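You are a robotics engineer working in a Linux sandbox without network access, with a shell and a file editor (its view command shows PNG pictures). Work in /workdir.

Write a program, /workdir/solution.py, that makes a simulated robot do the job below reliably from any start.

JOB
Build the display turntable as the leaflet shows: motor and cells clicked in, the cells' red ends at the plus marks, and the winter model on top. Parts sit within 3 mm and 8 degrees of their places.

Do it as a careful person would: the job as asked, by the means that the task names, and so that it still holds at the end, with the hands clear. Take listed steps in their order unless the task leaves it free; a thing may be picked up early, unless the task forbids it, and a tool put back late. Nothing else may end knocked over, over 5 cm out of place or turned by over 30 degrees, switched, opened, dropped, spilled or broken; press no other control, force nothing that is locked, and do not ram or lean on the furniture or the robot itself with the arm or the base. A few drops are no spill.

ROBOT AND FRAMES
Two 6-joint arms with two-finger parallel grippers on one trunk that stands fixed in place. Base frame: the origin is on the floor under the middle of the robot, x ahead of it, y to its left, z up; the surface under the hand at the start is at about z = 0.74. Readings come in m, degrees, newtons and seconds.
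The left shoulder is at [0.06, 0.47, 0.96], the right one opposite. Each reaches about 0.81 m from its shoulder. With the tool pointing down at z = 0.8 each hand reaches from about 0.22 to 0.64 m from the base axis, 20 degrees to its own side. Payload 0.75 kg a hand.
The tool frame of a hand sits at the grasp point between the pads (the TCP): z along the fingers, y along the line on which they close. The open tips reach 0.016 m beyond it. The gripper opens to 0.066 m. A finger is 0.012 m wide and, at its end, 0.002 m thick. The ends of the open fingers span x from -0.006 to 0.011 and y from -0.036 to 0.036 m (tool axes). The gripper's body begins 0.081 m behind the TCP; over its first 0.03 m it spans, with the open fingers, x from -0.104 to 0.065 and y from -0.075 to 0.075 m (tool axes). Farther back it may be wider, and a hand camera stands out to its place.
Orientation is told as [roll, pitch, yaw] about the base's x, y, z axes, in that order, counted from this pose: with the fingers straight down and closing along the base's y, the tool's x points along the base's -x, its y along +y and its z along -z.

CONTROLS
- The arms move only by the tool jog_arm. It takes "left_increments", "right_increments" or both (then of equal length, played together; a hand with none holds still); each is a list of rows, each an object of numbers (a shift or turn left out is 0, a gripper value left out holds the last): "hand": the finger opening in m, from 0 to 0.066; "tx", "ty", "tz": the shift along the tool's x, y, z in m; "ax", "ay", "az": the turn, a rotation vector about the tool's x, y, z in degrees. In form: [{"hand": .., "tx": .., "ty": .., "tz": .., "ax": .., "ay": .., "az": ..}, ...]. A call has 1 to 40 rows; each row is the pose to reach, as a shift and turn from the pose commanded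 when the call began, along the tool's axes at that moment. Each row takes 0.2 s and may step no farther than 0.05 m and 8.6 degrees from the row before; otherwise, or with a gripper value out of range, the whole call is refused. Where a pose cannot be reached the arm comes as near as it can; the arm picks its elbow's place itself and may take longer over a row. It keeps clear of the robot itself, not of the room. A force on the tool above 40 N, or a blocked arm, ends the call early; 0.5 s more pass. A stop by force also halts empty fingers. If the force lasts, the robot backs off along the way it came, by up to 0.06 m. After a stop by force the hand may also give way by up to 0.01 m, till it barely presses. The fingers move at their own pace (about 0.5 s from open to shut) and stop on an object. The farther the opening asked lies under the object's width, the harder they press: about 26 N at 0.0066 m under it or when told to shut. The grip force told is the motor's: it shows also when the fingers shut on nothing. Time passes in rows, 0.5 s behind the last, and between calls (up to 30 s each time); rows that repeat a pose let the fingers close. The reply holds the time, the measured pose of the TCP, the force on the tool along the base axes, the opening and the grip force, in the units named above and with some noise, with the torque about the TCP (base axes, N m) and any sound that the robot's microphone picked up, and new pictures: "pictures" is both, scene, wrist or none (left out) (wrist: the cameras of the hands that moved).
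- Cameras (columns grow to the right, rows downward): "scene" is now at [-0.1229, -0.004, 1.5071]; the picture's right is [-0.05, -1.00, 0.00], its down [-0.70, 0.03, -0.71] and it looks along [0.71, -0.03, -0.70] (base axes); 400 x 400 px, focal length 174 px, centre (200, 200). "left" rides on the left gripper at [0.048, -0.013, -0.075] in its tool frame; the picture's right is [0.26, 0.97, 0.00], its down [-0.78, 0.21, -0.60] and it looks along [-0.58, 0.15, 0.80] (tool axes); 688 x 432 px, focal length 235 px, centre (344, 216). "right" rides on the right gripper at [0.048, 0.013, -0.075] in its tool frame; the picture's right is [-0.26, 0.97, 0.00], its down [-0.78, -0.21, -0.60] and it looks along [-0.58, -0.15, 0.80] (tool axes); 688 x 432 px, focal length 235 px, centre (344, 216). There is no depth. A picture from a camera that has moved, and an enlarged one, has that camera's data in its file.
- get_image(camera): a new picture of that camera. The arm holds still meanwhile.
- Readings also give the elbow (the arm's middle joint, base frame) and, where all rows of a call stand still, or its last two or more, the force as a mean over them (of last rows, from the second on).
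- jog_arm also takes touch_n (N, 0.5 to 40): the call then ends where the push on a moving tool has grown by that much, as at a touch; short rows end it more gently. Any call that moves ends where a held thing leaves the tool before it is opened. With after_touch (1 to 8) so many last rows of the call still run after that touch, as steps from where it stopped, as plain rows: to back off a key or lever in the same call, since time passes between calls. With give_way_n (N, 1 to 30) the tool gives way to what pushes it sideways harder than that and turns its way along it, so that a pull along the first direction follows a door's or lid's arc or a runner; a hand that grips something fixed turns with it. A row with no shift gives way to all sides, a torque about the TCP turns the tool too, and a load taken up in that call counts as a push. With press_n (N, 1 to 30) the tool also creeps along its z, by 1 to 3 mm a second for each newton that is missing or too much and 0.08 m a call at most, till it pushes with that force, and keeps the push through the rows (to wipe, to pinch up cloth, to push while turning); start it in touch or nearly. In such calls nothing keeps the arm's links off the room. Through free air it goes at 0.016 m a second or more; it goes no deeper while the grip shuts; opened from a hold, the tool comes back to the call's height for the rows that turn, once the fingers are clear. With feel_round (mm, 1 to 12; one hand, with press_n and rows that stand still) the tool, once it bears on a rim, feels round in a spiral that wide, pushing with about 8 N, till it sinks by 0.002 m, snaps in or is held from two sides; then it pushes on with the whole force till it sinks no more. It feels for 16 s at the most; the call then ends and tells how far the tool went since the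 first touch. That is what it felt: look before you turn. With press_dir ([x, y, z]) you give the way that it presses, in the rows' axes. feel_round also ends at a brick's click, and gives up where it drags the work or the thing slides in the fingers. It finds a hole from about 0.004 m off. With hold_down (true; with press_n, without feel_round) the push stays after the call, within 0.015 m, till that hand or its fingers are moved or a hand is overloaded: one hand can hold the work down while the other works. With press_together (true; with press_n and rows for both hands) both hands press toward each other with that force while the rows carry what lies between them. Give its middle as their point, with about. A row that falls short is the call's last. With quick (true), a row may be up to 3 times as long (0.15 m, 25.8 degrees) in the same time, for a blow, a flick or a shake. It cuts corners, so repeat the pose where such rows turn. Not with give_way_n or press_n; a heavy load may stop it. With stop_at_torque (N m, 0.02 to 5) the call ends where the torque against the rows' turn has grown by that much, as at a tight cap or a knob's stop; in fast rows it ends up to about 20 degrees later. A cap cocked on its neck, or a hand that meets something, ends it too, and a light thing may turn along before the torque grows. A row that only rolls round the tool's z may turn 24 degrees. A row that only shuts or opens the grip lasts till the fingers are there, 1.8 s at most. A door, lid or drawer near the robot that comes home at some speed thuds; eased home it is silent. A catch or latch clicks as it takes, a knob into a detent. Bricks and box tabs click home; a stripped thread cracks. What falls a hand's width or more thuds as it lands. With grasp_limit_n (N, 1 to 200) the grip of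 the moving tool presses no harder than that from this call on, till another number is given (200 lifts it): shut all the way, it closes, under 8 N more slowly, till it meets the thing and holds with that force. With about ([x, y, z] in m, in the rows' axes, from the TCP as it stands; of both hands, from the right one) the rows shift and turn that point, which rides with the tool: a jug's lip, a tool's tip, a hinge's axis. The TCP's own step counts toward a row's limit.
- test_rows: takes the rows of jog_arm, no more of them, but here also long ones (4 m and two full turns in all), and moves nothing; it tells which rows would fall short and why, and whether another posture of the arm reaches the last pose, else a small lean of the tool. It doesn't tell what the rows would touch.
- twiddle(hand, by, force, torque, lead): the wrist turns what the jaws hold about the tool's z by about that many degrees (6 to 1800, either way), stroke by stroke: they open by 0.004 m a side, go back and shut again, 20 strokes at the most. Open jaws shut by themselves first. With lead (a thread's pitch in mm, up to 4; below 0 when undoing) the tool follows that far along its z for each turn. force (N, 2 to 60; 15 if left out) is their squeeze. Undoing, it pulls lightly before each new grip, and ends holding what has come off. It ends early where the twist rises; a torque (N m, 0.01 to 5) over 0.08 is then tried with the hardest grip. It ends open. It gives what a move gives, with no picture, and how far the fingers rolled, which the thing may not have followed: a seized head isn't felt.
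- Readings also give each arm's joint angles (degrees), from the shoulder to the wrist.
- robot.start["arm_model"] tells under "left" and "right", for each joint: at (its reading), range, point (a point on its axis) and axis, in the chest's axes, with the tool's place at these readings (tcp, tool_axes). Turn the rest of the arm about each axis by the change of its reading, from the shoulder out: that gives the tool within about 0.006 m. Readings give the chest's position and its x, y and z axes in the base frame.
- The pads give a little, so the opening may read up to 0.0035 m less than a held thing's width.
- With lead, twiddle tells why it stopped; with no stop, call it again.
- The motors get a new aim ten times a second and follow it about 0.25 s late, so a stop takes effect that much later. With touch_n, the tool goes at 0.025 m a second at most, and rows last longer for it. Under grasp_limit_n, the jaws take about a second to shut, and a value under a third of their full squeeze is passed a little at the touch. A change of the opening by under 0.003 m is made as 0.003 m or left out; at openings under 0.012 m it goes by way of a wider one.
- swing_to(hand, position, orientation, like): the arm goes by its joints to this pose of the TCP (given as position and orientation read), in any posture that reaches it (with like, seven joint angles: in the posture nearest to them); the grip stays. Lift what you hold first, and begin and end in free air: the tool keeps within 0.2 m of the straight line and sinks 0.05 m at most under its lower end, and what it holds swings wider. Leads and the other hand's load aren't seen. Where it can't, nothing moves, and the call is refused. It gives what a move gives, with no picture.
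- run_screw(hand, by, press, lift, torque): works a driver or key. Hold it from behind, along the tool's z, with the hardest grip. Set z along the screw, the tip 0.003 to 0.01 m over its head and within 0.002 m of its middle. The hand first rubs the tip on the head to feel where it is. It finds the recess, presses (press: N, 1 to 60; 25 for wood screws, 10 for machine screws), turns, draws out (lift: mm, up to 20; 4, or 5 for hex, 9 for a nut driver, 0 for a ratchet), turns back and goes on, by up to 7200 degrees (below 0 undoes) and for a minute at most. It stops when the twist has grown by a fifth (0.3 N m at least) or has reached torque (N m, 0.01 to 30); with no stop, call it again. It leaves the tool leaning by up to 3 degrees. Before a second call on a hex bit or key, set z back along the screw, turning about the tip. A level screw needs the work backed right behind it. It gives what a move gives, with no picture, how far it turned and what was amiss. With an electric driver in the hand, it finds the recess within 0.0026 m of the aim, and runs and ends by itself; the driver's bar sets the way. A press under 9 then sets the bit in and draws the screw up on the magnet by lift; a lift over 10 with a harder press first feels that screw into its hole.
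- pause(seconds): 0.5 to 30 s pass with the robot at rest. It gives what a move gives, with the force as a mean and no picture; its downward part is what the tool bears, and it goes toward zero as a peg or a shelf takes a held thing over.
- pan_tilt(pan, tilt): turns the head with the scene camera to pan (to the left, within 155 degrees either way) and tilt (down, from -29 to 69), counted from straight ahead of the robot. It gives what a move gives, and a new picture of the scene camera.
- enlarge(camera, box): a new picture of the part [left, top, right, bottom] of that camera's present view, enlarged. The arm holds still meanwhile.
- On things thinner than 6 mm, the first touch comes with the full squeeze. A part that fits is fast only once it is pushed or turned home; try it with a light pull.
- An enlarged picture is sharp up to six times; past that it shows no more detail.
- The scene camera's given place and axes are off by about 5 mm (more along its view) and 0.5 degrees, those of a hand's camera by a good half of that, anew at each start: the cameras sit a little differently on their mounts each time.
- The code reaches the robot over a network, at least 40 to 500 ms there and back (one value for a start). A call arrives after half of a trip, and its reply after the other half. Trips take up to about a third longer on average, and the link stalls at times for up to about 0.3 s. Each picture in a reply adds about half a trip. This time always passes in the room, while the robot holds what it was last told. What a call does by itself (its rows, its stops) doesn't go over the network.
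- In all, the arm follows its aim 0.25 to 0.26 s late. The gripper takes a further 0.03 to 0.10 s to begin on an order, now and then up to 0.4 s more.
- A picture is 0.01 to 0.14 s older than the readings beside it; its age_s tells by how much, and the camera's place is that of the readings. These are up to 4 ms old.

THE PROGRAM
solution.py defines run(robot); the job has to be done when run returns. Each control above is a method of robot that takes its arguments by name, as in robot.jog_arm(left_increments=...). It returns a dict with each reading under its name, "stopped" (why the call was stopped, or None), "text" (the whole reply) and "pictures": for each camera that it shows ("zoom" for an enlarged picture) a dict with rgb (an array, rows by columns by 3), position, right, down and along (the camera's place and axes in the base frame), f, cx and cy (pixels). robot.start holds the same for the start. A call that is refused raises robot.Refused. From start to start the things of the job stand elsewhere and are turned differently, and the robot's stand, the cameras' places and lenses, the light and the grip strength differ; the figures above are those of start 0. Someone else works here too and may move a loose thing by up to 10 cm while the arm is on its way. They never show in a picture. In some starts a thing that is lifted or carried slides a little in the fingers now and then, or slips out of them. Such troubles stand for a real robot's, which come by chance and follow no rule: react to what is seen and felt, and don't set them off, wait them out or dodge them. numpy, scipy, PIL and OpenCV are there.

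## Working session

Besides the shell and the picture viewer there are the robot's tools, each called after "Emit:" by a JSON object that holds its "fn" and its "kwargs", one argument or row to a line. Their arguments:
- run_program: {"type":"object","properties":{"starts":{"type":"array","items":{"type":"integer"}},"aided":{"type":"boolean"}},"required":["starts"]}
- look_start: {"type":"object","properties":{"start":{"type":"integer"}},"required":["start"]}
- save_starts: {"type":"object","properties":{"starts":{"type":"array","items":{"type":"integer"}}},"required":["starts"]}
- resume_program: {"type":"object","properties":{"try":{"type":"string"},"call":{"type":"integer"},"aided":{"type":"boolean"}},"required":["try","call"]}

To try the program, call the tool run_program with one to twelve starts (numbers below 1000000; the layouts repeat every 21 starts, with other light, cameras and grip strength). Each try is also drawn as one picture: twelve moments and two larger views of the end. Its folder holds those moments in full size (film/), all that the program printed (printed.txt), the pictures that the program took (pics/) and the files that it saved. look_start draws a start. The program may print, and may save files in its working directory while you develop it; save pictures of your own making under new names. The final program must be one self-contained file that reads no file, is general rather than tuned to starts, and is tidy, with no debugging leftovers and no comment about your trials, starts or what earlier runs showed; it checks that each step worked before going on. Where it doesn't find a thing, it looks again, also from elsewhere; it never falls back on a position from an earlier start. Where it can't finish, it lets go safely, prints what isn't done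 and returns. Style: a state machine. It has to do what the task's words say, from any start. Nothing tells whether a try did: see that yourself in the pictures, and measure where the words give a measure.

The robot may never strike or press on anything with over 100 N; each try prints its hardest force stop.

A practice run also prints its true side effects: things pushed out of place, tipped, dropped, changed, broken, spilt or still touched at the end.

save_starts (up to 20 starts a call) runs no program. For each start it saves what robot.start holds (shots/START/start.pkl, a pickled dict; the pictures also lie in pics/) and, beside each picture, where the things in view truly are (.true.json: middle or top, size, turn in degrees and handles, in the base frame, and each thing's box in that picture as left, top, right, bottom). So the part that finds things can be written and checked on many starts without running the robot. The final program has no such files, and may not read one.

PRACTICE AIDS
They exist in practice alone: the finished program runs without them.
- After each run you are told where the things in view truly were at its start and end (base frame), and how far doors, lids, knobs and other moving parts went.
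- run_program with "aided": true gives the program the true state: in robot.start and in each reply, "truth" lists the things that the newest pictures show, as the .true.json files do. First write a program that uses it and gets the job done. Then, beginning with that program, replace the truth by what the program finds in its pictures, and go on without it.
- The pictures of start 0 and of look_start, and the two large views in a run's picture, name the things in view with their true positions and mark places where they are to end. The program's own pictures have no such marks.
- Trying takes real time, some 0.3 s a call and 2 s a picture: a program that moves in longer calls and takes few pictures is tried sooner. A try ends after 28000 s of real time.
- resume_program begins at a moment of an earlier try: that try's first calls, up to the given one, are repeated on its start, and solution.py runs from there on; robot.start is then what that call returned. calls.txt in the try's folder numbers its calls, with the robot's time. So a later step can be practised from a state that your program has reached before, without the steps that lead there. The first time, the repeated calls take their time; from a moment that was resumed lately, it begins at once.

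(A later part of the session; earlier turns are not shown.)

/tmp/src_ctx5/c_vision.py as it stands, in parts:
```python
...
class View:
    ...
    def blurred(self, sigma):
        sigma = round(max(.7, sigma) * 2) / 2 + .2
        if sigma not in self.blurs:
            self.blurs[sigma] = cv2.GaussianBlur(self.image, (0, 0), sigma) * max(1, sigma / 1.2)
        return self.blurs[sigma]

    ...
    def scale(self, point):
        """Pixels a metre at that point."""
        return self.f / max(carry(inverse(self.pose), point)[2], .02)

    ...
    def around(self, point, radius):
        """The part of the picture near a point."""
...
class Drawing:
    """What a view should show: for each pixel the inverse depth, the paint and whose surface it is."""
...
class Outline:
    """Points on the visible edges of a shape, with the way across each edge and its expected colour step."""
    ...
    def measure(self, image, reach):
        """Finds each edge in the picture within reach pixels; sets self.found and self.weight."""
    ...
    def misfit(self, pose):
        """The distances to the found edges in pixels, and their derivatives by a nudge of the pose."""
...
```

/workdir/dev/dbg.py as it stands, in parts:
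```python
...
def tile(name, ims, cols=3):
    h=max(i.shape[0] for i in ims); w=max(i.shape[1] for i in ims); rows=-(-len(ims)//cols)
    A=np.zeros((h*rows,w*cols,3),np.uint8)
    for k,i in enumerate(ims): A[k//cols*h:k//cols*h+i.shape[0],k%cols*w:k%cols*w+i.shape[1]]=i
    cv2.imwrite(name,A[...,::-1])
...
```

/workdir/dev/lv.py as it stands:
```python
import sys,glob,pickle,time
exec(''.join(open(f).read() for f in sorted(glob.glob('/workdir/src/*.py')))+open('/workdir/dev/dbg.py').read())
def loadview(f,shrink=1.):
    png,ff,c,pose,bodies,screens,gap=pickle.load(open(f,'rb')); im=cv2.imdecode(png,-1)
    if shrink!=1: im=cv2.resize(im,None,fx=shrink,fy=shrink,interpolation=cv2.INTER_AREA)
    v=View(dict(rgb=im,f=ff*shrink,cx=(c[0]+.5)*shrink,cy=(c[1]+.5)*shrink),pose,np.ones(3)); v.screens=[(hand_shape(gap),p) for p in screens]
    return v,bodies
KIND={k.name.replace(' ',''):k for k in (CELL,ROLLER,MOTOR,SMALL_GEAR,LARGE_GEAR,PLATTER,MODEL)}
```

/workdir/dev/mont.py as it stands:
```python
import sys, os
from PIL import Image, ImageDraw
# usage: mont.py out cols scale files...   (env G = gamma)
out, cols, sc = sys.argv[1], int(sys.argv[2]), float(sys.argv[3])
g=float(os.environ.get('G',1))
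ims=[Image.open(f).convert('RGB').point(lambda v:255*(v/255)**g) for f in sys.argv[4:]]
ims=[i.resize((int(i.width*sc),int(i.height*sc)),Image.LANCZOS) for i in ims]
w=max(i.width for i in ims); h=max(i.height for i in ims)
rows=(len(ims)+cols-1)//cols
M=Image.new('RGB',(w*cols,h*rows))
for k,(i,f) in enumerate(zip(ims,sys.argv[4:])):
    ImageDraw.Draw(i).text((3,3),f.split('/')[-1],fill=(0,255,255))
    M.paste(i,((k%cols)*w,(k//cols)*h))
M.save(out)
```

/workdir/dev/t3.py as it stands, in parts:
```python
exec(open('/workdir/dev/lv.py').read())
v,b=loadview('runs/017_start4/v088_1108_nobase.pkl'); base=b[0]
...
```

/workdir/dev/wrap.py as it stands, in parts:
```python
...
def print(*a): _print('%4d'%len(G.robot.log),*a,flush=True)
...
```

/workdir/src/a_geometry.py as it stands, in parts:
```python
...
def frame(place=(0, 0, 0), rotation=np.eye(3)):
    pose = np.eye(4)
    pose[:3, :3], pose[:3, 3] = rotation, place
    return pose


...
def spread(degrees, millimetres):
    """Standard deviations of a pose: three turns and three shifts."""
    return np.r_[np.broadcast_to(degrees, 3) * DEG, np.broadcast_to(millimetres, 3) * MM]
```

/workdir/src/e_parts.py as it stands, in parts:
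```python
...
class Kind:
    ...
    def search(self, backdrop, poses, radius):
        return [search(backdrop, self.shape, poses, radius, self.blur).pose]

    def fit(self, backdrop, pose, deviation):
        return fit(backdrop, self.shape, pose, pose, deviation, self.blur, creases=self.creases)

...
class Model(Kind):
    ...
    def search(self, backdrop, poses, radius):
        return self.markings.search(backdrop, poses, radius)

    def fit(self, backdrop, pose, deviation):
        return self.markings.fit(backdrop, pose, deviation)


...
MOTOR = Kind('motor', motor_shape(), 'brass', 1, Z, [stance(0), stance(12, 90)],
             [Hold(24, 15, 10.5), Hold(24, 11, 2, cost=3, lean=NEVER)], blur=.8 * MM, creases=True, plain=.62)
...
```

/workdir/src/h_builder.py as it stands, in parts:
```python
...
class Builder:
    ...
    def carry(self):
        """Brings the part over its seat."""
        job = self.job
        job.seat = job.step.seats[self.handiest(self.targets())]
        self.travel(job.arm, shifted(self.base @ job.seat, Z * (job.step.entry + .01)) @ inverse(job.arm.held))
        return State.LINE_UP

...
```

Emit:
{"fn": "run_program", "kwargs": {
  "starts": [4,12,9],
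  "aided": true
}}

```text
start 4: the program ran to its end; ended at 772 s after 525 calls; force stops 0; side effects: none; picture: runs/021_start4/film.png
truly, at the start (base frame, m): turntable base middle [0.468, -0.015, 0.768], turned -93.0 degrees; small gear middle [0.308, 0.149, 0.746], turned 175.0 degrees; large gear middle [0.569, 0.156, 0.746], turned -113.0 degrees; orange roller middle [0.527, 0.371, 0.749], turned -109.0 degrees; orange roller middle [0.554, 0.302, 0.749], turned -84.0 degrees; orange roller middle [0.681, 0.179, 0.749], turned -161.0 degrees; turntable platter middle [0.577, -0.265, 0.758], turned 166.0 degrees; mounted winter model middle [0.371, -0.353, 0.766], turned 89.0 degrees; small motor middle [0.433, 0.155, 0.752], turned -20.0 degrees; green cell middle [0.442, 0.292, 0.75], turned -4.0 degrees; green cell middle [0.475, 0.207, 0.747], turned -146.0 degrees; cell rest middle [0.496, 0.285, 0.745], turned -90.0 degrees; roller rest middle [0.606, 0.285, 0.744], turned -90.0 degrees
truly, at the end (base frame, m): turntable base middle [0.331, 0.035, 0.768], turned -99.0 degrees; large gear middle [0.332, 0.035, 0.772], turned -137.0 degrees; orange roller middle [0.287, -0.021, 0.775], turned -129.0 degrees; turntable platter middle [0.332, 0.036, 0.784], turned -158.0 degrees; mounted winter model middle [0.317, 0.038, 0.813], turned -99.0 degrees; green cell middle [0.302, 0.04, 0.757], turned -98.0 degrees; green cell middle [0.273, 0.044, 0.757], turned -99.0 degrees; model tool chest middle [0.221, 0.69, 0.748], turned -80.0 degrees; turret shell middle [0.306, 0.708, 0.752], turned -84.0 degrees; cell rest middle [0.496, 0.285, 0.745], turned -90.0 degrees; model gun middle [0.388, 0.787, 0.746], turned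 -87.0 degrees
446     base right 0.94 644 mm[0.89 -0.63 0.07] deg[-0.0 -0.1 0.2] 
 447     sits large gear True 0.73 mm[0.06 -0.09 0.17] deg[-0.1 -0.1 0.2]
 448     sits small gear True 0.86 mm[-0.22 -0.24 -0.08] deg[-0.1 -0.2 -2.0]
 449     sits roller False 0.00 mm[-0.00 0.00 -0.00] deg[0.0 0.0 0.0]
 450     sits roller True 0.81 mm[0.02 0.34 -0.00] deg[0.0 0.0 -0.1]
 451     sits roller True 0.85 mm[0.32 -0.01 -0.15] deg[-0.0 -0.0 -0.3]
 453     base right 0.92 627 mm[-0.42 -0.34 0.04] deg[0.0 0.1 0.1] 
 454     sits roller True 0.85 mm[0.06 0.28 -0.04] deg[0.0 0.0 -0.0]
 454 FETCH t=667/617 platter right seat cost 1.0 pitch -8 [571.9 -264.4 732.9 | 0.0 0.5 -0.0]
 457     loose platter 0.37 1.00 1.00 0.28 1.00 1.00 mm[2.10 0.81 9.01] deg[0.0 -0.6 -0.0] z 1.6 tilt 0
 460     loose platter 0.27 1.00 1.00 mm[-0.08 0.12 0.15] deg[0.0 -0.0 0.0] z 1.8 tilt 0
 464     sink mm[0.20 -0.13 4.94] deg[-0.5 0.4 -0.1] F [ 0.9 -0.1  0.9] | 3
 465     sink mm[-1.49 -0.02 -0.31] deg[-0.5 0.9 -0.2] F [-2.6 -1.2  1.1] | 1
 467 CARRY t=687/633
 472     held platter 0.99 0.99 mm[-0.15 -0.09 0.28] deg[0.1 -0.5 -0.0] gap 35.0
 473 SEAT t=697/644 platter 0 [0. 0. 0.] [63. 48. 59. -4. 65. -2.]
 480     sink mm[1.00 -0.59 -0.38] deg[-0.1 -0.0 -0.0] F [-1.7 -3.9 10.1] | -0.4,0.8,21.6/0 -0.7,-0.9,14.9/-1 0.8,-1.6,9.5/0 0.7,-1.3,4.7/0 0.6,-1.5,-0.2/1 1.0,-0.7,-0.3/8 1.0,-0.6,-0.4/10
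 484 CHECK t=709/666
 486     sits platter True 1.00 mm[-0.24 -0.57 -0.23] deg[0.1 0.2 0.0]
 486 FETCH t=710/667 model right seat cost 2.4 pitch 8 [348.4 -347.9 740.1 | 0.2 0.0 88.9]
 488     loose model 1.02 1.01 1.03 0.28 1.05 1.06 mm[5.11 -2.93 0.33] deg[-0.1 -0.1 0.2] z 0.1 tilt 0
 490     loose model 0.97 1.01 1.01 mm[-0.06 -0.34 -0.06] deg[-0.1 -0.0 -0.1] z 0.0 tilt 0
 496     sink mm[-0.15 0.40 7.52] deg[-1.0 0.6 0.3] F [-1.7 -0.2  1.6] | 5
 500     sink mm[-0.29 0.79 -0.15] deg[-1.0 0.7 0.1] F [-1.6 -0.5  0.7] | 4
 502 CARRY t=732/681
 506     held model 0.85 0.86 mm[0.01 -0.02 2.88] deg[-0.0 -0.5 -0.0] gap 49.3
 507     base right 1.00 289 mm[-0.03 0.32 -0.27] deg[0.0 0.4 -0.0] 
 512 SEAT t=751/701 model 0 [0. 0. 0.] [  66.   50.   52.  -12.   75. -103.]
 518     sink mm[1.99 1.47 0.98] deg[0.5 -0.0 -0.0] F [ -5.9 -11.9   9.6] | 0.3,-0.9,14.6/0 0.7,0.7,9.3/0 1.0,-0.7,3.4/-1 1.1,0.3,1.4/1 1.5,1.0,1.3/4 2.0,1.5,1.0/9
 521 CHECK t=761/721
 523     base right 1.00 359 mm[0.02 0.29 -0.10] deg[-0.0 0.2 -0.0] 
 524     sits model True 0.93 mm[-0.73 -0.73 0.06] deg[0.0 -0.0 0.5]
 525 END troubles 1 done 10 real 727

start 12: the program ran to its end; ended at 956 s after 594 calls; force stops 0; side effects: none; picture: runs/021_start12/film.png
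truly, at the start (base frame, m): turntable base middle [0.384, -0.024, 0.768], turned -129.0 degrees; small gear middle [0.56, -0.015, 0.746], turned 26.0 degrees; large gear middle [0.749, 0.395, 0.746], turned -27.0 degrees; orange roller middle [0.565, 0.037, 0.749], turned -135.0 degrees; orange roller middle [0.629, 0.45, 0.749], turned 99.0 degrees; orange roller middle [0.679, 0.239, 0.749], turned -29.0 degrees; turntable platter middle [0.518, -0.267, 0.758], turned -88.0 degrees; mounted winter model middle [0.532, -0.442, 0.766], turned -60.0 degrees; small motor middle [0.409, 0.145, 0.752], turned 22.0 degrees; green cell middle [0.583, 0.175, 0.747], turned 57.0 degrees; green cell middle [0.53, 0.159, 0.747], turned 120.0 degrees; cell rest middle [0.496, 0.285, 0.745], turned -90.0 degrees; roller rest middle [0.606, 0.285, 0.744], turned -90.0 degrees; model aerial middle [0.466, 0.63, 0.776], turned -90.0 degrees; model fuel can middle [0.291, 0.62, 0.751], turned -75.0 degrees
truly, at the end (base frame, m): turntable base middle [0.331, 0.036, 0.768], turned -129.0 degrees; small gear middle [0.379, 0.039, 0.772], turned -60.0 degrees; large gear middle [0.332, 0.035, 0.772], turned 20.0 degrees; orange roller middle [0.264, 0.01, 0.775], turned 21.0 degrees; orange roller middle [0.388, -0.011, 0.775], turned 141.0 degrees; orange roller middle [0.344, 0.106, 0.775], turned 81.0 degrees; turntable platter middle [0.332, 0.036, 0.784], turned -53.0 degrees; mounted winter model middle [0.32, 0.046, 0.813], turned -130.0 degrees; small motor middle [0.394, 0.058, 0.76], turned 87.0 degrees; green cell middle [0.309, 0.054, 0.757], turned -130.0 degrees; green cell middle [0.285, 0.073, 0.757], turned -130.0 degrees; model tool chest middle [0.221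, 0.69, 0.748], turned -80.0 degrees; turret shell middle [0.306, 0.708, 0.752], turned -84.0 degrees; model aerial middle [0.466, 0.63, 0.776], turned -90.0 degrees; cell rest middle [0.496, 0.285, 0.745], turned -90.0 degrees; model gun middle [0.388, 0.787, 0.746], turned -87.0 degrees
s large gear True 0.75 mm[-0.09 0.43 0.15] deg[0.0 -0.2 0.5]
 512     sits small gear True 0.86 mm[-0.40 0.44 -0.06] deg[-0.1 -0.2 -1.3]
 513     sits roller True 0.93 mm[0.24 0.72 0.08] deg[0.0 -0.0 0.6]
 514     sits roller True 0.91 mm[0.17 0.47 0.09] deg[-0.0 0.0 -0.7]
 515     sits roller True 0.73 mm[0.38 -0.14 -0.02] deg[-0.1 -0.1 0.1]
 515 FETCH t=840/769 platter right seat cost 1.2 pitch 0 [513.4 -268.6 740.3 | -0.0 0.2 -0.0]
 517     loose platter 0.64 1.00 1.00 mm[-4.14 -2.04 2.14] deg[0.1 -0.3 -0.0] z 1.4 tilt 0
 519     loose platter 0.41 1.00 0.99 mm[-0.04 -0.11 -0.13] deg[0.0 0.1 0.0] z 1.3 tilt 0
 522     sink mm[-2.44 -0.99 4.63] deg[0.7 1.1 0.0] F [-4.1 -1.7  1.5] | 2
 523     sink mm[-1.55 -0.55 0.31] deg[0.7 1.0 -0.0] F [-2.3 -0.6  2.7] | 1
 526 CARRY t=859/781
 530     held platter 0.98 0.98 mm[0.49 -0.34 0.27] deg[1.4 -0.2 0.0] gap 35.5
 532 SEAT t=869/793 platter 0 [0. 0. 0.] [64. 55. 45. -3. 76. -2.]
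 548     sink mm[0.35 -0.85 -0.63] deg[-0.4 -0.9 0.2] F [-0.4  0.1 13.5] | 0.2,-0.2,20.5/0 0.3,-0.2,20.0/0 0.9,0.8,18.1/0 0.8,0.6,17.9/0 0.5,-0.2,14.0/1 0.5,0.0,13.1/5 0.6,-0.4,10.4/1 0.3,-0.8,7.9/0 0.5,-0.5,7.0/0 0.6,-0.5,6.8/3 -0.1,-1.1,2.0/2 0.0,-1.0,1.9/3 0.0,-1.2,-0.4/3 0.2,-1.0,-0.5/9 0.2,-1.1,-0.5/7 0.4,-0.8,-0.6/13
 551 CHECK t=893/833
 553     sits platter True 1.00 mm[-0.93 0.23 -0.05] deg[-0.1 0.2 0.2]
 553 FETCH t=894/834 model right seat cost 1.6 pitch 0 [543.4 -436.6 740.3 | -0.0 0.0 -58.8]
 555     loose model 0.93 0.91 0.93 0.31 0.98 0.99 mm[-8.38 -0.69 0.70] deg[0.0 -0.0 -1.7] z 0.0 tilt 0
 557     loose model 0.78 0.89 0.90 mm[-0.62 -0.79 3.41] deg[0.0 -0.0 0.0] z 3.4 tilt 0
 565     sink mm[0.55 0.26 6.73] deg[0.6 0.2 -0.1] F [1.5 0.6 1.6] | 7
 569     sink mm[0.40 0.16 0.93] deg[0.6 0.2 0.2] F [-2.4 -1.   1.3] | 4
 571 CARRY t=921/853
 575     held model 0.66 0.68 0.66 0.66 0.66 0.68 0.67 0.66 0.30 0.30 mm[0.25 -0.03 0.82] deg[-0.1 -0.1 0.2] gap 49.2
 576     base right 1.00 268 mm[0.44 0.26 -0.52] deg[-0.5 -0.4 0.0] 
 576 SEAT t=930/863 model 0 [0. 0. 0.] [ 64.  52.  47.  -3.  77. 103.]
 587     sink mm[1.61 0.68 1.11] deg[0.6 0.4 0.1] F [-0.2 -2.1 11.2] | 0.8,0.3,22.6/0 0.3,0.9,21.7/0 -0.2,0.4,20.0/-1 -0.1,-0.1,15.2/-1 0.5,0.0,13.0/0 0.9,-0.1,10.3/0 0.4,0.0,6.8/-1 0.6,0.1,3.7/1 1.1,0.4,1.4/0 1.4,0.5,1.2/5 1.6,0.7,1.1/11
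 590 CHECK t=949/891
 592     base right 1.00 334 mm[0.13 0.33 -0.13] deg[-0.1 -0.2 -0.0] 
 593     sits model True 0.87 mm[-0.31 0.15 -0.11] deg[-0.0 -0.0 0.6]
 594 END troubles 2 done 10 real 896

start 9: the program ran to its end; ended at 887 s after 636 calls; force stops 0; side effects: none; picture: runs/021_start9/film.png
truly, at the start (base frame, m): turntable base middle [0.574, -0.04, 0.768], turned -91.0 degrees; small gear middle [0.411, -0.062, 0.746], turned -25.0 degrees; large gear middle [0.658, 0.12, 0.746], turned -146.0 degrees; orange roller middle [0.544, 0.127, 0.749], turned 27.0 degrees; orange roller middle [0.478, 0.165, 0.749], turned -165.0 degrees; orange roller middle [0.443, 0.051, 0.749], turned 84.0 degrees; turntable platter middle [0.566, -0.266, 0.758], turned -168.0 degrees; mounted winter model middle [0.422, -0.463, 0.766], turned -26.0 degrees; small motor middle [0.332, 0.001, 0.752], turned 61.0 degrees; green cell middle [0.456, 0.211, 0.747], turned 5.0 degrees; green cell middle [0.336, 0.064, 0.747], turned -30.0 degrees; cell rest middle [0.496, 0.285, 0.745], turned -90.0 degrees; roller rest middle [0.606, 0.285, 0.744], turned -90.0 degrees
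truly, at the end (base frame, m): turntable base middle [0.332, 0.038, 0.768], turned -90.0 degrees; large gear middle [0.334, 0.037, 0.772], turned -87.0 degrees; orange roller middle [0.297, -0.025, 0.775], turned -120.0 degrees; turntable platter middle [0.334, 0.038, 0.784], turned -154.0 degrees; mounted winter model middle [0.319, 0.039, 0.813], turned -91.0 degrees; green cell middle [0.304, 0.038, 0.757], turned -90.0 degrees; green cell middle [0.274, 0.038, 0.757], turned -90.0 degrees; model tool chest middle [0.221, 0.69, 0.748], turned -80.0 degrees; turret shell middle [0.306, 0.708, 0.752], turned -84.0 degrees; cell rest middle [0.496, 0.285, 0.745], turned -90.0 degrees; model gun middle [0.388, 0.787, 0.746], turned -87.0 degrees
    sits platter False 1.00 mm[2.63 -1.54 5.84] deg[-4.0 -6.6 -2.5]
 554     sits platter False 1.00 mm[3.24 -1.44 5.80] deg[-3.9 -6.6 -2.9]
 556     sits platter False 1.00 mm[3.08 -1.85 5.94] deg[-4.4 -6.7 0.3]
 558     sits platter False 1.00 mm[2.78 -1.89 5.68] deg[-4.0 -6.7 1.2]
 560     sits platter False 1.00 mm[2.52 -1.64 6.04] deg[-4.4 -6.7 -0.5]
 560 the platter does not sit in its seat
 560 FETCH t=785/745 platter left seat cost 0.1 pitch 0 [330.7 39.0 768.2 | 0.0 0.0 -91.1]
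 564     loose platter 0.25 0.23 1.00 0.41 0.43 1.00 mm[-1.13 -2.60 5.61] deg[-6.6 4.3 -0.0] z 31.6 tilt 8
 565     sits platter False 1.00 mm[1.90 -1.50 5.89] deg[-4.2 -6.6 0.2]
 567     loose platter 0.26 0.26 1.00 1.00 1.00 1.00 mm[-0.67 0.98 -0.33] deg[-0.1 0.1 0.0] z 31.3 tilt 8
 571     sink mm[-0.31 -0.32 6.73] deg[0.6 0.3 -0.0] F [-1.8  1.8  0.7] | 3
 573     sink mm[-0.36 -0.04 -0.15] deg[0.9 0.5 -0.2] F [-1.7  2.5  1.2] | 2
 575 CARRY t=812/764
 579     held platter 0.99 0.98 mm[-0.13 0.03 -0.32] deg[0.1 0.0 0.0] gap 35.3
 580 SEAT t=817/769 platter 0 [0. 0. 0.] [57. 41. 72.  2. 69. -2.]
 589     sink mm[1.09 -1.10 -0.43] deg[0.4 0.2 0.1] F [-2.6  4.8 10.2] | -0.4,0.8,18.7/0 1.3,-1.9,16.9/0 -0.5,0.6,12.7/0 0.1,0.3,8.9/0 0.0,0.2,4.8/0 0.0,0.3,1.9/1 0.9,-1.1,-0.1/3 1.0,-1.1,-0.3/8 1.1,-1.1,-0.4/10
 592 CHECK t=830/791
 594     sits platter True 1.00 mm[1.33 0.82 0.00] deg[0.0 0.0 0.3]
 594 FETCH t=831/793 model right seat cost 2.2 pitch 0 [423.5 -447.0 741.2 | -0.0 0.0 -23.6]
 597     loose model 0.98 0.98 0.99 0.19 0.98 0.99 mm[-1.99 -4.00 1.08] deg[0.0 -0.0 -2.0] z 0.0 tilt 0
 599     loose model 0.92 0.92 0.93 mm[-0.12 -0.08 -0.00] deg[-0.0 -0.0 -0.1] z 0.0 tilt 0
 608     sink mm[0.20 0.46 7.74] deg[-1.2 0.6 -0.1] F [-1.1 -1.4  1.3] | 8
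 613     sink mm[-0.05 0.16 -1.07] deg[-1.3 0.8 0.0] F [-1.8 -0.6  0.8] | 5
 615 CARRY t=859/808
 619     held model 0.65 0.68 0.66 0.67 0.19 0.44 0.64 0.66 0.39 0.41 mm[1.39 -0.02 0.65] deg[-0.1 -0.2 0.0] gap 49.1
 620     base right 1.00 266 mm[0.31 -2.30 -0.06] deg[0.1 -0.8 -0.0] 
 621 SEAT t=869/819 model 0 [0. 0. 0.] [62. 56. 39.  0. 84. 65.]
 629     sink mm[0.85 1.91 0.77] deg[-0.7 0.8 -0.0] F [-4.6 -7.9  9.1] | 1.3,1.7,20.0/0 -0.2,-0.2,15.5/0 1.3,2.1,14.3/0 0.6,0.9,10.0/-2 0.0,-0.1,7.5/0 0.1,0.1,1.2/0 0.9,1.9,0.9/8 0.9,1.9,0.8/9
 632 CHECK t=881/837
 634     base right 1.00 351 mm[0.12 -0.00 -0.04] deg[0.3 -0.3 -0.0] 
 635     sits model True 0.83 mm[-0.37 0.60 -0.07] deg[-0.1 0.0 0.4]
 636 END troubles 1 done 10 real 842
```

```bash
cd /workdir; cp -r src /tmp/src_021; cat > dev/sum.py <<'EOF'
import sys,re,glob
# compact summary of runs
for d in sorted(sum((glob.glob(f'/workdir/runs/{a}*') for a in sys.argv[1:]),[])):
    L=open(d+'/printed.txt').read().split('\n'); out=[]; pokes={}; cur=None
    for l in L:
        t=l[5:]
        if t.startswith('FETCH'):
            m=re.match(r'FETCH t=\S+ (.*?) (left|right) (seat|spot)',t); out.append('%s%s%s'%(m[1][:3],m[2][0].upper(),'' if m[3]=='seat' else '>'))
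        elif t.startswith('SEAT'): out[-1]+='.'
        elif t.startswith('PRESS'): out[-1]+='P'
        elif 'HEARD' in t:
            m=re.search(r'HEARD (.*) F \[(.*)\]',t); out.append('<%s %d>'%(m[1],float(m[2].split()[2])))
        elif t.startswith(('SEARCH','GIVE_UP','END','Not done','The ','the ')) or re.match(r'[a-z_]+: ',t) or 'SURPRISE' in t or 'Error' in l or 'Traceback' in l: out.append('\n   [%s %s]'%(l[:4].strip(),t[:110].strip()))
    print(d.split('/')[-1],' '.join(out))
EOF
python3 dev/sum.py 021
```

```text
021_start12 basR> celL. <snap 8> 
   [113 choose: the cell cannot be taken where it lies] celL. <snap 5> motL 
   [164 fetch: the motor is not where it was seen] motL. <snap 19> larL> larL..... smaL> smaL. rolL. rolL. rolL> rolL. plaR. modR. 
   [594 END troubles 2 done 10 real 896]
021_start4 smaL> basR> celL. <snap 15> celL. <snap 14> motL 
   [173 fetch: the motor is not where it was seen] motL. <snap 21> larL. smaL. rolL. rolL> rolL. rolL> rolL. plaR. modR. 
   [525 END troubles 1 done 10 real 727]
021_start9 celL> rolL> smaL> motL> basR> celL. <snap 12> celL. <snap 7> motL. <snap 17> larL> larL. smaL. rolL. rolL. rolL. plaR. 
   [560 the platter does not sit in its seat] plaL. modR. 
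   [636 END troubles 1 done 10 real 842]
```

View /workdir/runs/021_start9/film.png

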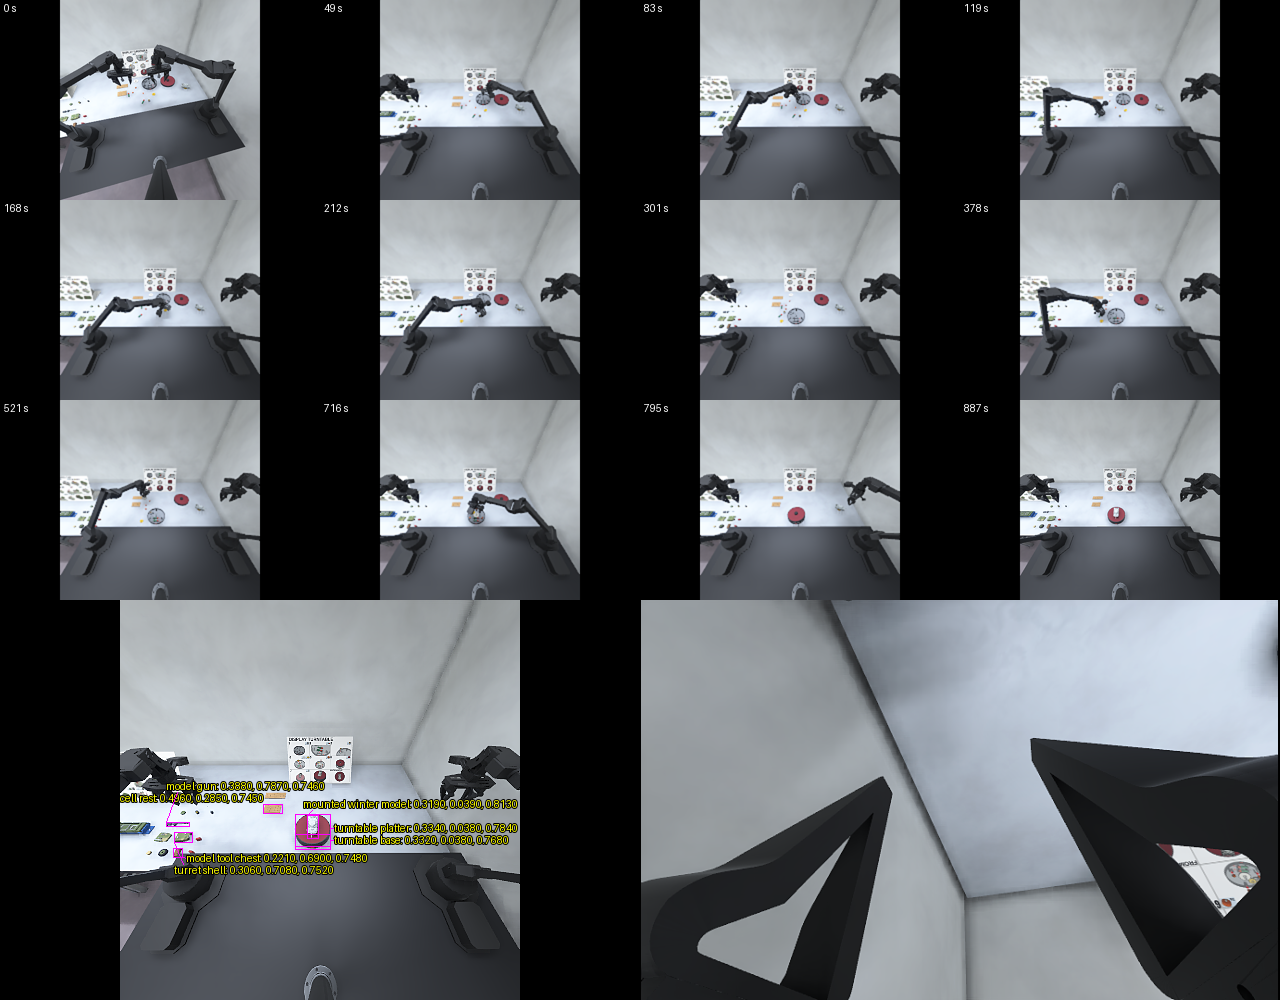

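```bash
cd /workdir; awk '$1>=160 && $1<=186' runs/021_start12/printed.txt | cut -c1-220; echo; awk '$1>=170 && $1<=195' runs/021_start4/printed.txt | cut -c1-220; echo; awk '$1>=515 && $1<=553' runs/021_start9/printed.txt | cut -c1-420; echo;  grep -A1 'SEAT.*large' runs/021_start12/printed.txt | cut -c1-330; python3 dev/mont.py /tmp/m.png 2 1 runs/021_start12/o*_164_loosemotor.jpg runs/021_start4/o*_173_loosemotor.jpg runs/021_start9/o*_552_sitsplatter.jpg runs/021_start9/o*_556_sitsplatter.jpg
```

```text
 160 FETCH t=325/274 motor left seat cost 0.3 pitch 0 [402.6 142.8 740.4 | -0.0 0.0 -0.0]
 164     loose motor 0.51 0.55 0.62 0.51 0.57 0.62 0.37 0.44 0.56 mm[0.00 0.00 0.00] deg[0.0 0.0 0.0] z 0.1 tilt 0
 164 fetch: the motor is not where it was seen
 164 RECOVER t=333/280
 168 SURVEY t=339/284
 178     platter 1.00 model 0.87 large gear 0.96 roller 0.85 roller 0.85 roller 0.79 small gear 0.93 motor 0.67
 178 FETCH t=343/302 motor left seat cost 0.3 pitch 0 [402.6 142.8 740.3 | -0.0 -0.0 -0.0]
 180     loose motor 0.52 0.57 0.70 mm[6.80 0.78 -1.21] deg[-3.7 -9.5 0.0] z -1.2 tilt 10
 182     loose motor 0.66 0.69 0.70 0.59 0.62 0.65 mm[-4.14 0.99 1.21] deg[3.7 9.5 -0.0] z -0.0 tilt 0
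 185     loose motor 0.58 0.56 0.57 0.61 0.56 0.55 0.35 0.37 0.41 mm[-0.14 0.82 0.01] deg[-0.0 -0.0 0.0] z 0.0 tilt 0

 173     loose motor 0.51 0.55 0.58 0.54 0.55 0.58 0.40 0.40 0.45 mm[0.00 0.00 0.00] deg[0.0 0.0 0.0] z -0.2 tilt 0
 173 fetch: the motor is not where it was seen
 173 RECOVER t=304/256
 177 SURVEY t=309/260
 187     platter 1.00 model 0.95 large gear 0.95 roller 0.90 roller 0.84 roller 0.81 small gear 0.93 motor 0.71
 187 FETCH t=313/274 motor left seat cost 0.2 pitch 0 [424.8 154.3 740.0 | -0.0 0.0 0.0]
 189     loose motor 0.54 0.61 0.58 0.54 0.57 0.56 0.35 0.36 0.44 mm[4.61 0.82 0.00] deg[0.0 -0.0 -0.0] z 0.0 tilt 0
 191     loose motor 0.58 0.55 0.57 0.57 0.57 0.64 0.35 0.35 0.33 mm[0.24 0.21 0.00] deg[-0.0 -0.0 0.0] z 0.0 tilt 0
 195     sink mm[-0.12 -0.34 7.89] deg[0.7 -0.8 -0.3] F [-1.8  1.7  0.7] | 3

 516     loose platter 0.67 1.00 1.00 0.26 1.00 1.00 mm[-5.14 -0.67 8.55] deg[-0.1 -0.4 -0.0] z -1.4 tilt 0
 518     loose platter 0.63 1.00 1.00 mm[0.23 -0.17 0.17] deg[0.0 0.0 -0.0] z -1.2 tilt 0
 522     sink mm[-0.46 0.09 6.93] deg[0.6 0.1 0.0] F [-4.1 -1.5  0.2] | 3
 525     sink mm[1.12 0.64 -0.19] deg[0.6 -0.1 0.3] F [1.6 0.8 1.4] | 3
 527 CARRY t=736/691
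 531     held platter 0.98 0.99 mm[0.78 -0.19 -0.06] deg[0.6 -0.7 -0.1] gap 35.1
 533 SEAT t=745/702 platter 0 [0. 0. 0.] [63. 49. 57. -1. 64.  6.]
 547     sink mm[0.29 1.00 7.03] deg[-0.1 -0.5 -0.2] F [-1.7 -4.9 10.4] | 1.1,1.5,23.8/0 1.1,1.5,23.5/0 -0.4,-0.6,18.7/0 0.8,0.9,17.9/0 0.8,1.4,16.8/0 -0.1,-0.1,14.8/0 -0.3,-0.4,13.7/0 0.0,0.5,12.6/2 -0.0,0.2,11.8/0 -0.2,-0.3,8.7/0 0.6,1.3,8.3/5 0.1,0.8,7.2/4 0.1,0.8,7.2/6 0.3,1.0,7.0/10
 550 CHECK t=763/731
 552     sits platter False 1.00 mm[2.63 -1.54 5.84] deg[-4.0 -6.6 -2.5]

 253 SEAT t=478/420 large gear 0 [0. 0. 0.] [58. 42. 72.  1. 68. -1.]
 260     sink mm[0.20 0.00 28.79] deg[0.7 0.1 0.2] F [-2.   6.1 10.1] | -0.2,-1.1,34.4/0 0.5,-2.3,33.6/1 0.8,-0.7,32.9/0 0.1,0.1,30.8/1 -0.2,0.6,29.2/8 -0.1,0.4,29.1/8 0.2,0.0,28.8/10
--
 266 SEAT t=491/438 large gear 1 [ 1.39 -1.16 -3.21] [58. 38. 79.  1. 59. -1.]
 270     sink mm[0.99 -1.69 34.62] deg[-0.4 -0.4 0.1] F [ 0.7 -0.6 12.6] | -0.1,0.7,34.5/4 0.2,-0.0,34.5/6 1.0,-1.7,34.6/7 1.0,-1.7,34.6/12
--
 273 SEAT t=498/449 large gear 2 [ 0.83 -0.69 -1.91] [58. 38. 79.  2. 59. -2.]
 278     sink mm[0.95 -1.50 33.20] deg[-0.1 -0.5 -0.0] F [-0.9  0.2 10.1] | 0.4,-1.7,34.4/1 0.3,-0.5,33.4/4 1.0,-1.5,33.3/6 1.0,-1.6,33.3/7 0.9,-1.5,33.2/10
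--
 281 SEAT t=506/460 large gear 3 [ 1.14  0.1  -1.51] [58. 38. 79.  1. 59. -1.]
 288     sink mm[0.67 -1.11 32.81] deg[0.5 -0.5 -0.1] F [-2.6  4.6  9.4] | 0.9,-1.9,36.1/1 1.0,-1.7,35.1/0 0.9,-1.6,34.7/2 0.6,-1.1,32.9/3 0.7,-1.1,32.9/5 0.6,-1.1,32.8/5 0.7,-1.1,32.8/9
--
 291 SEAT t=517/474 large gear 4 [-0.55 -0.67 -1.3 ] [58. 38. 79.  1. 59. -1.]
 300     sink mm[0.53 0.62 22.28] deg[0.7 0.5 -0.2] F [-3.9  7.9 11. ] | -0.4,-0.7,35.3/1 -0.5,0.2,32.2/0 0.5,1.0,30.7/3 0.8,0.7,30.4/7 0.6,0.9,25.7/1 0.5,0.8,23.4/3 0.4,0.7,22.6/6 0.5,0.7,22.5/6 0.5,0.6,22.3/11
```

View /tmp/m.png

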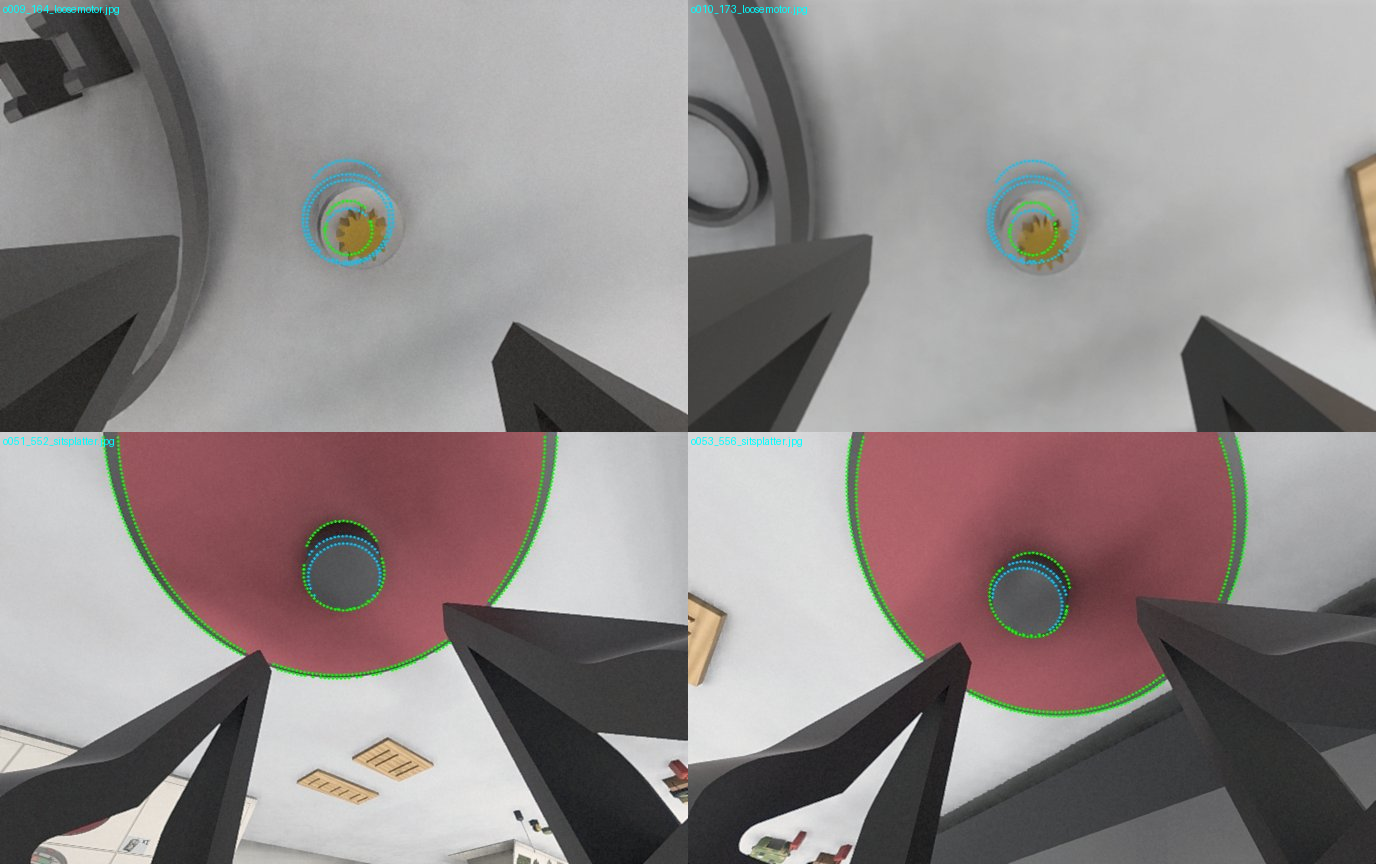

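```bash
cd /workdir; cat > dev/t4.py <<'EOF'
exec(open('/workdir/dev/lv.py').read())
fs=sorted(glob.glob('runs/021*/v*loosemotor.pkl'))[::2]+sorted(glob.glob('runs/021*/v*heldmotor.pkl'))
ims=[]
for f in fs[:12]:
    v,b=loadview(f); p=b[0]
    if 'loose' in f: p=frame((*p[:2,3],.74)); p=MOTOR.search(Drawing(v,[]),[p],.012)[0]; sg=MOTOR.fit(Drawing(v,[]),p,spread(.1,[10,10,.05]))
    else: sg=MOTOR.fit(Drawing(v,[]),p,spread(.1,.05))
    w=v.around(carry(sg.pose,Z*.015),.022); o=Outline(Drawing(w,[]),MOTOR.shape,sg.pose,True); s=v.scale(p[:3,3])*MOTOR.blur
    o.measure(w.blurred(s),round(2.5+s)); good=(np.abs(o.misfit(sg.pose)[0])<1.2+.5*s)&(o.weight>.15)
    k=330/w.size[0]; im=cv2.resize(w.image.clip(0,255).astype(np.uint8),None,fx=k,fy=k,interpolation=cv2.INTER_CUBIC)
    for q,g in zip(o.pixels,good): cv2.circle(im,tuple(np.round((q+.5)*k).astype(int)),1,(0,255,0) if g else (255,0,0),-1)
    cv2.putText(im,'%.2f'%sg.score,(3,15),0,.5,(0,255,255)); ims.append(im)
tile('/tmp/m.png',ims,4)
EOF
python3 dev/t4.py
```

```text
(no output)
```

View /tmp/m.png

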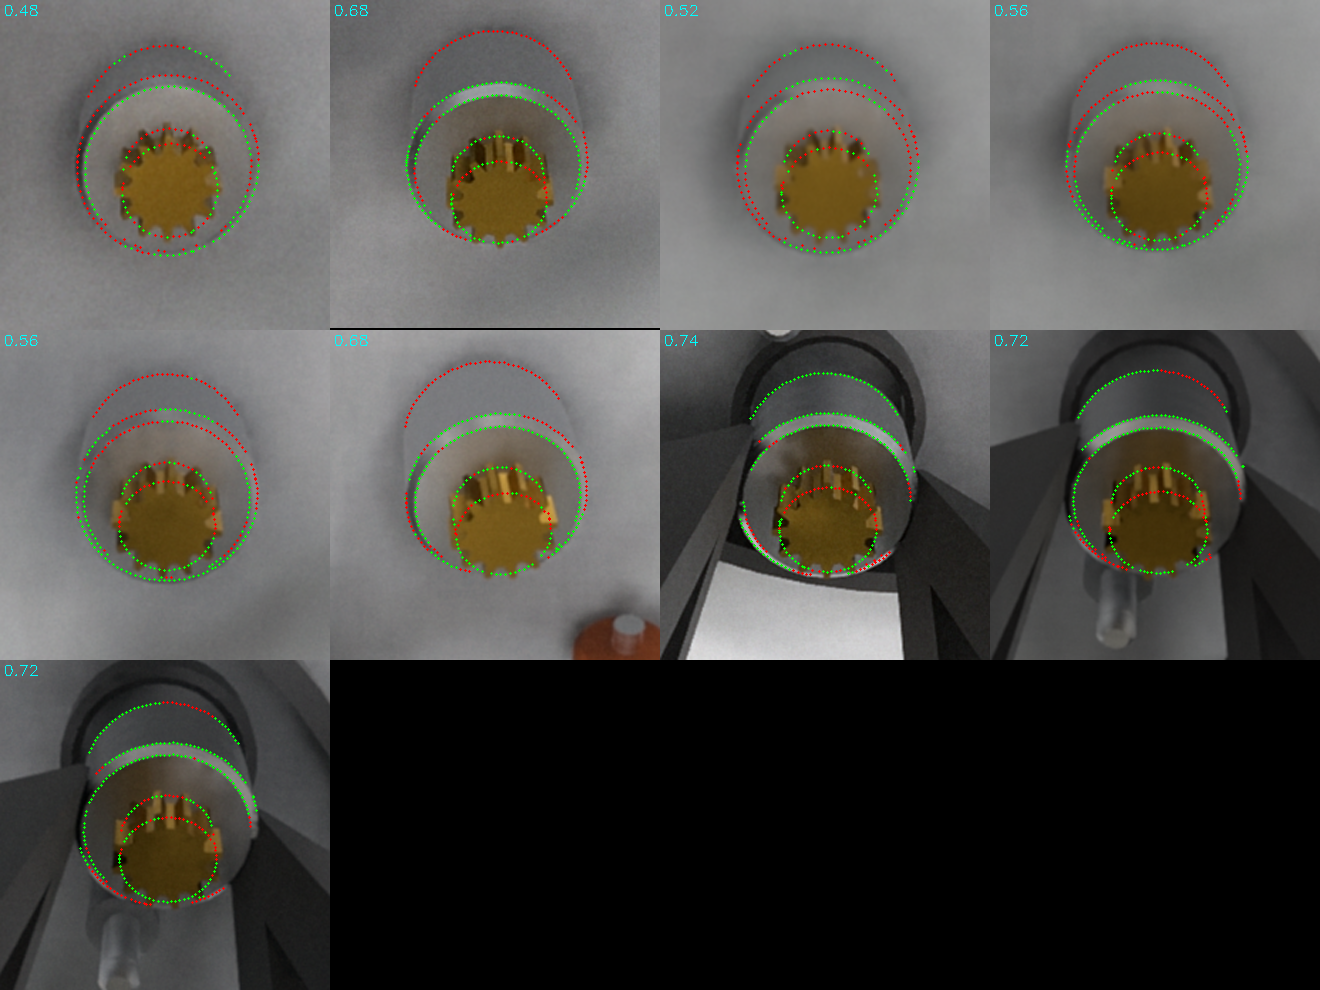

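```bash
cd /workdir; ls; wc -l src/*.py dev/*.py; ls runs | tail -5
```

```text
dev
pics
runs
shots
solution.py
src
start0
    99 src/a_geometry.py
   157 src/b_shapes.py
   260 src/c_vision.py
    83 src/c_vision2.py
   324 src/d_arm.py
   197 src/e_parts.py
   166 src/f_survey.py
    95 src/g_plan.py
   621 src/h_builder.py
    22 dev/aims.py
     6 dev/an12.py
    18 dev/an17.py
     6 dev/an17b.py
    50 dev/an7.py
    33 dev/an7b.py
    21 dev/ank.py
    37 dev/basemodel.py
    30 dev/dbg.py
    11 dev/drift.py
    31 dev/dry.py
    28 dev/e1.py
    28 dev/e2.py
    28 dev/e3.py
    22 dev/e4.py
    19 dev/e5.py
    20 dev/e6.py
    74 dev/fitbase.py
    37 dev/fitfinger.py
    47 dev/fitgen.py
    24 dev/fitparts.py
    39 dev/fitsmall.py
    31 dev/kin.py
    24 dev/lay.py
    53 dev/lib0.py
     8 dev/lv.py
    24 dev/mktpl.py
    14 dev/mont.py
    13 dev/noise.py
    17 dev/ortho.py
    15 dev/plot.py
    14 dev/sum.py
    21 dev/sv.py
    30 dev/t1.py
    13 dev/t2.py
    18 dev/t3.py
    13 dev/t4.py
    32 dev/tank.py
   125 dev/vis0.py
    98 dev/wrap.py
    86 dev/x1.py
    16 dev/x1a.py
    18 dev/x2.py
    19 dev/x3.py
    69 dev/x4.py
    11 dev/x5.py
  3415 total
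019_start4
020_start4
021_start12
021_start4
021_start9
```

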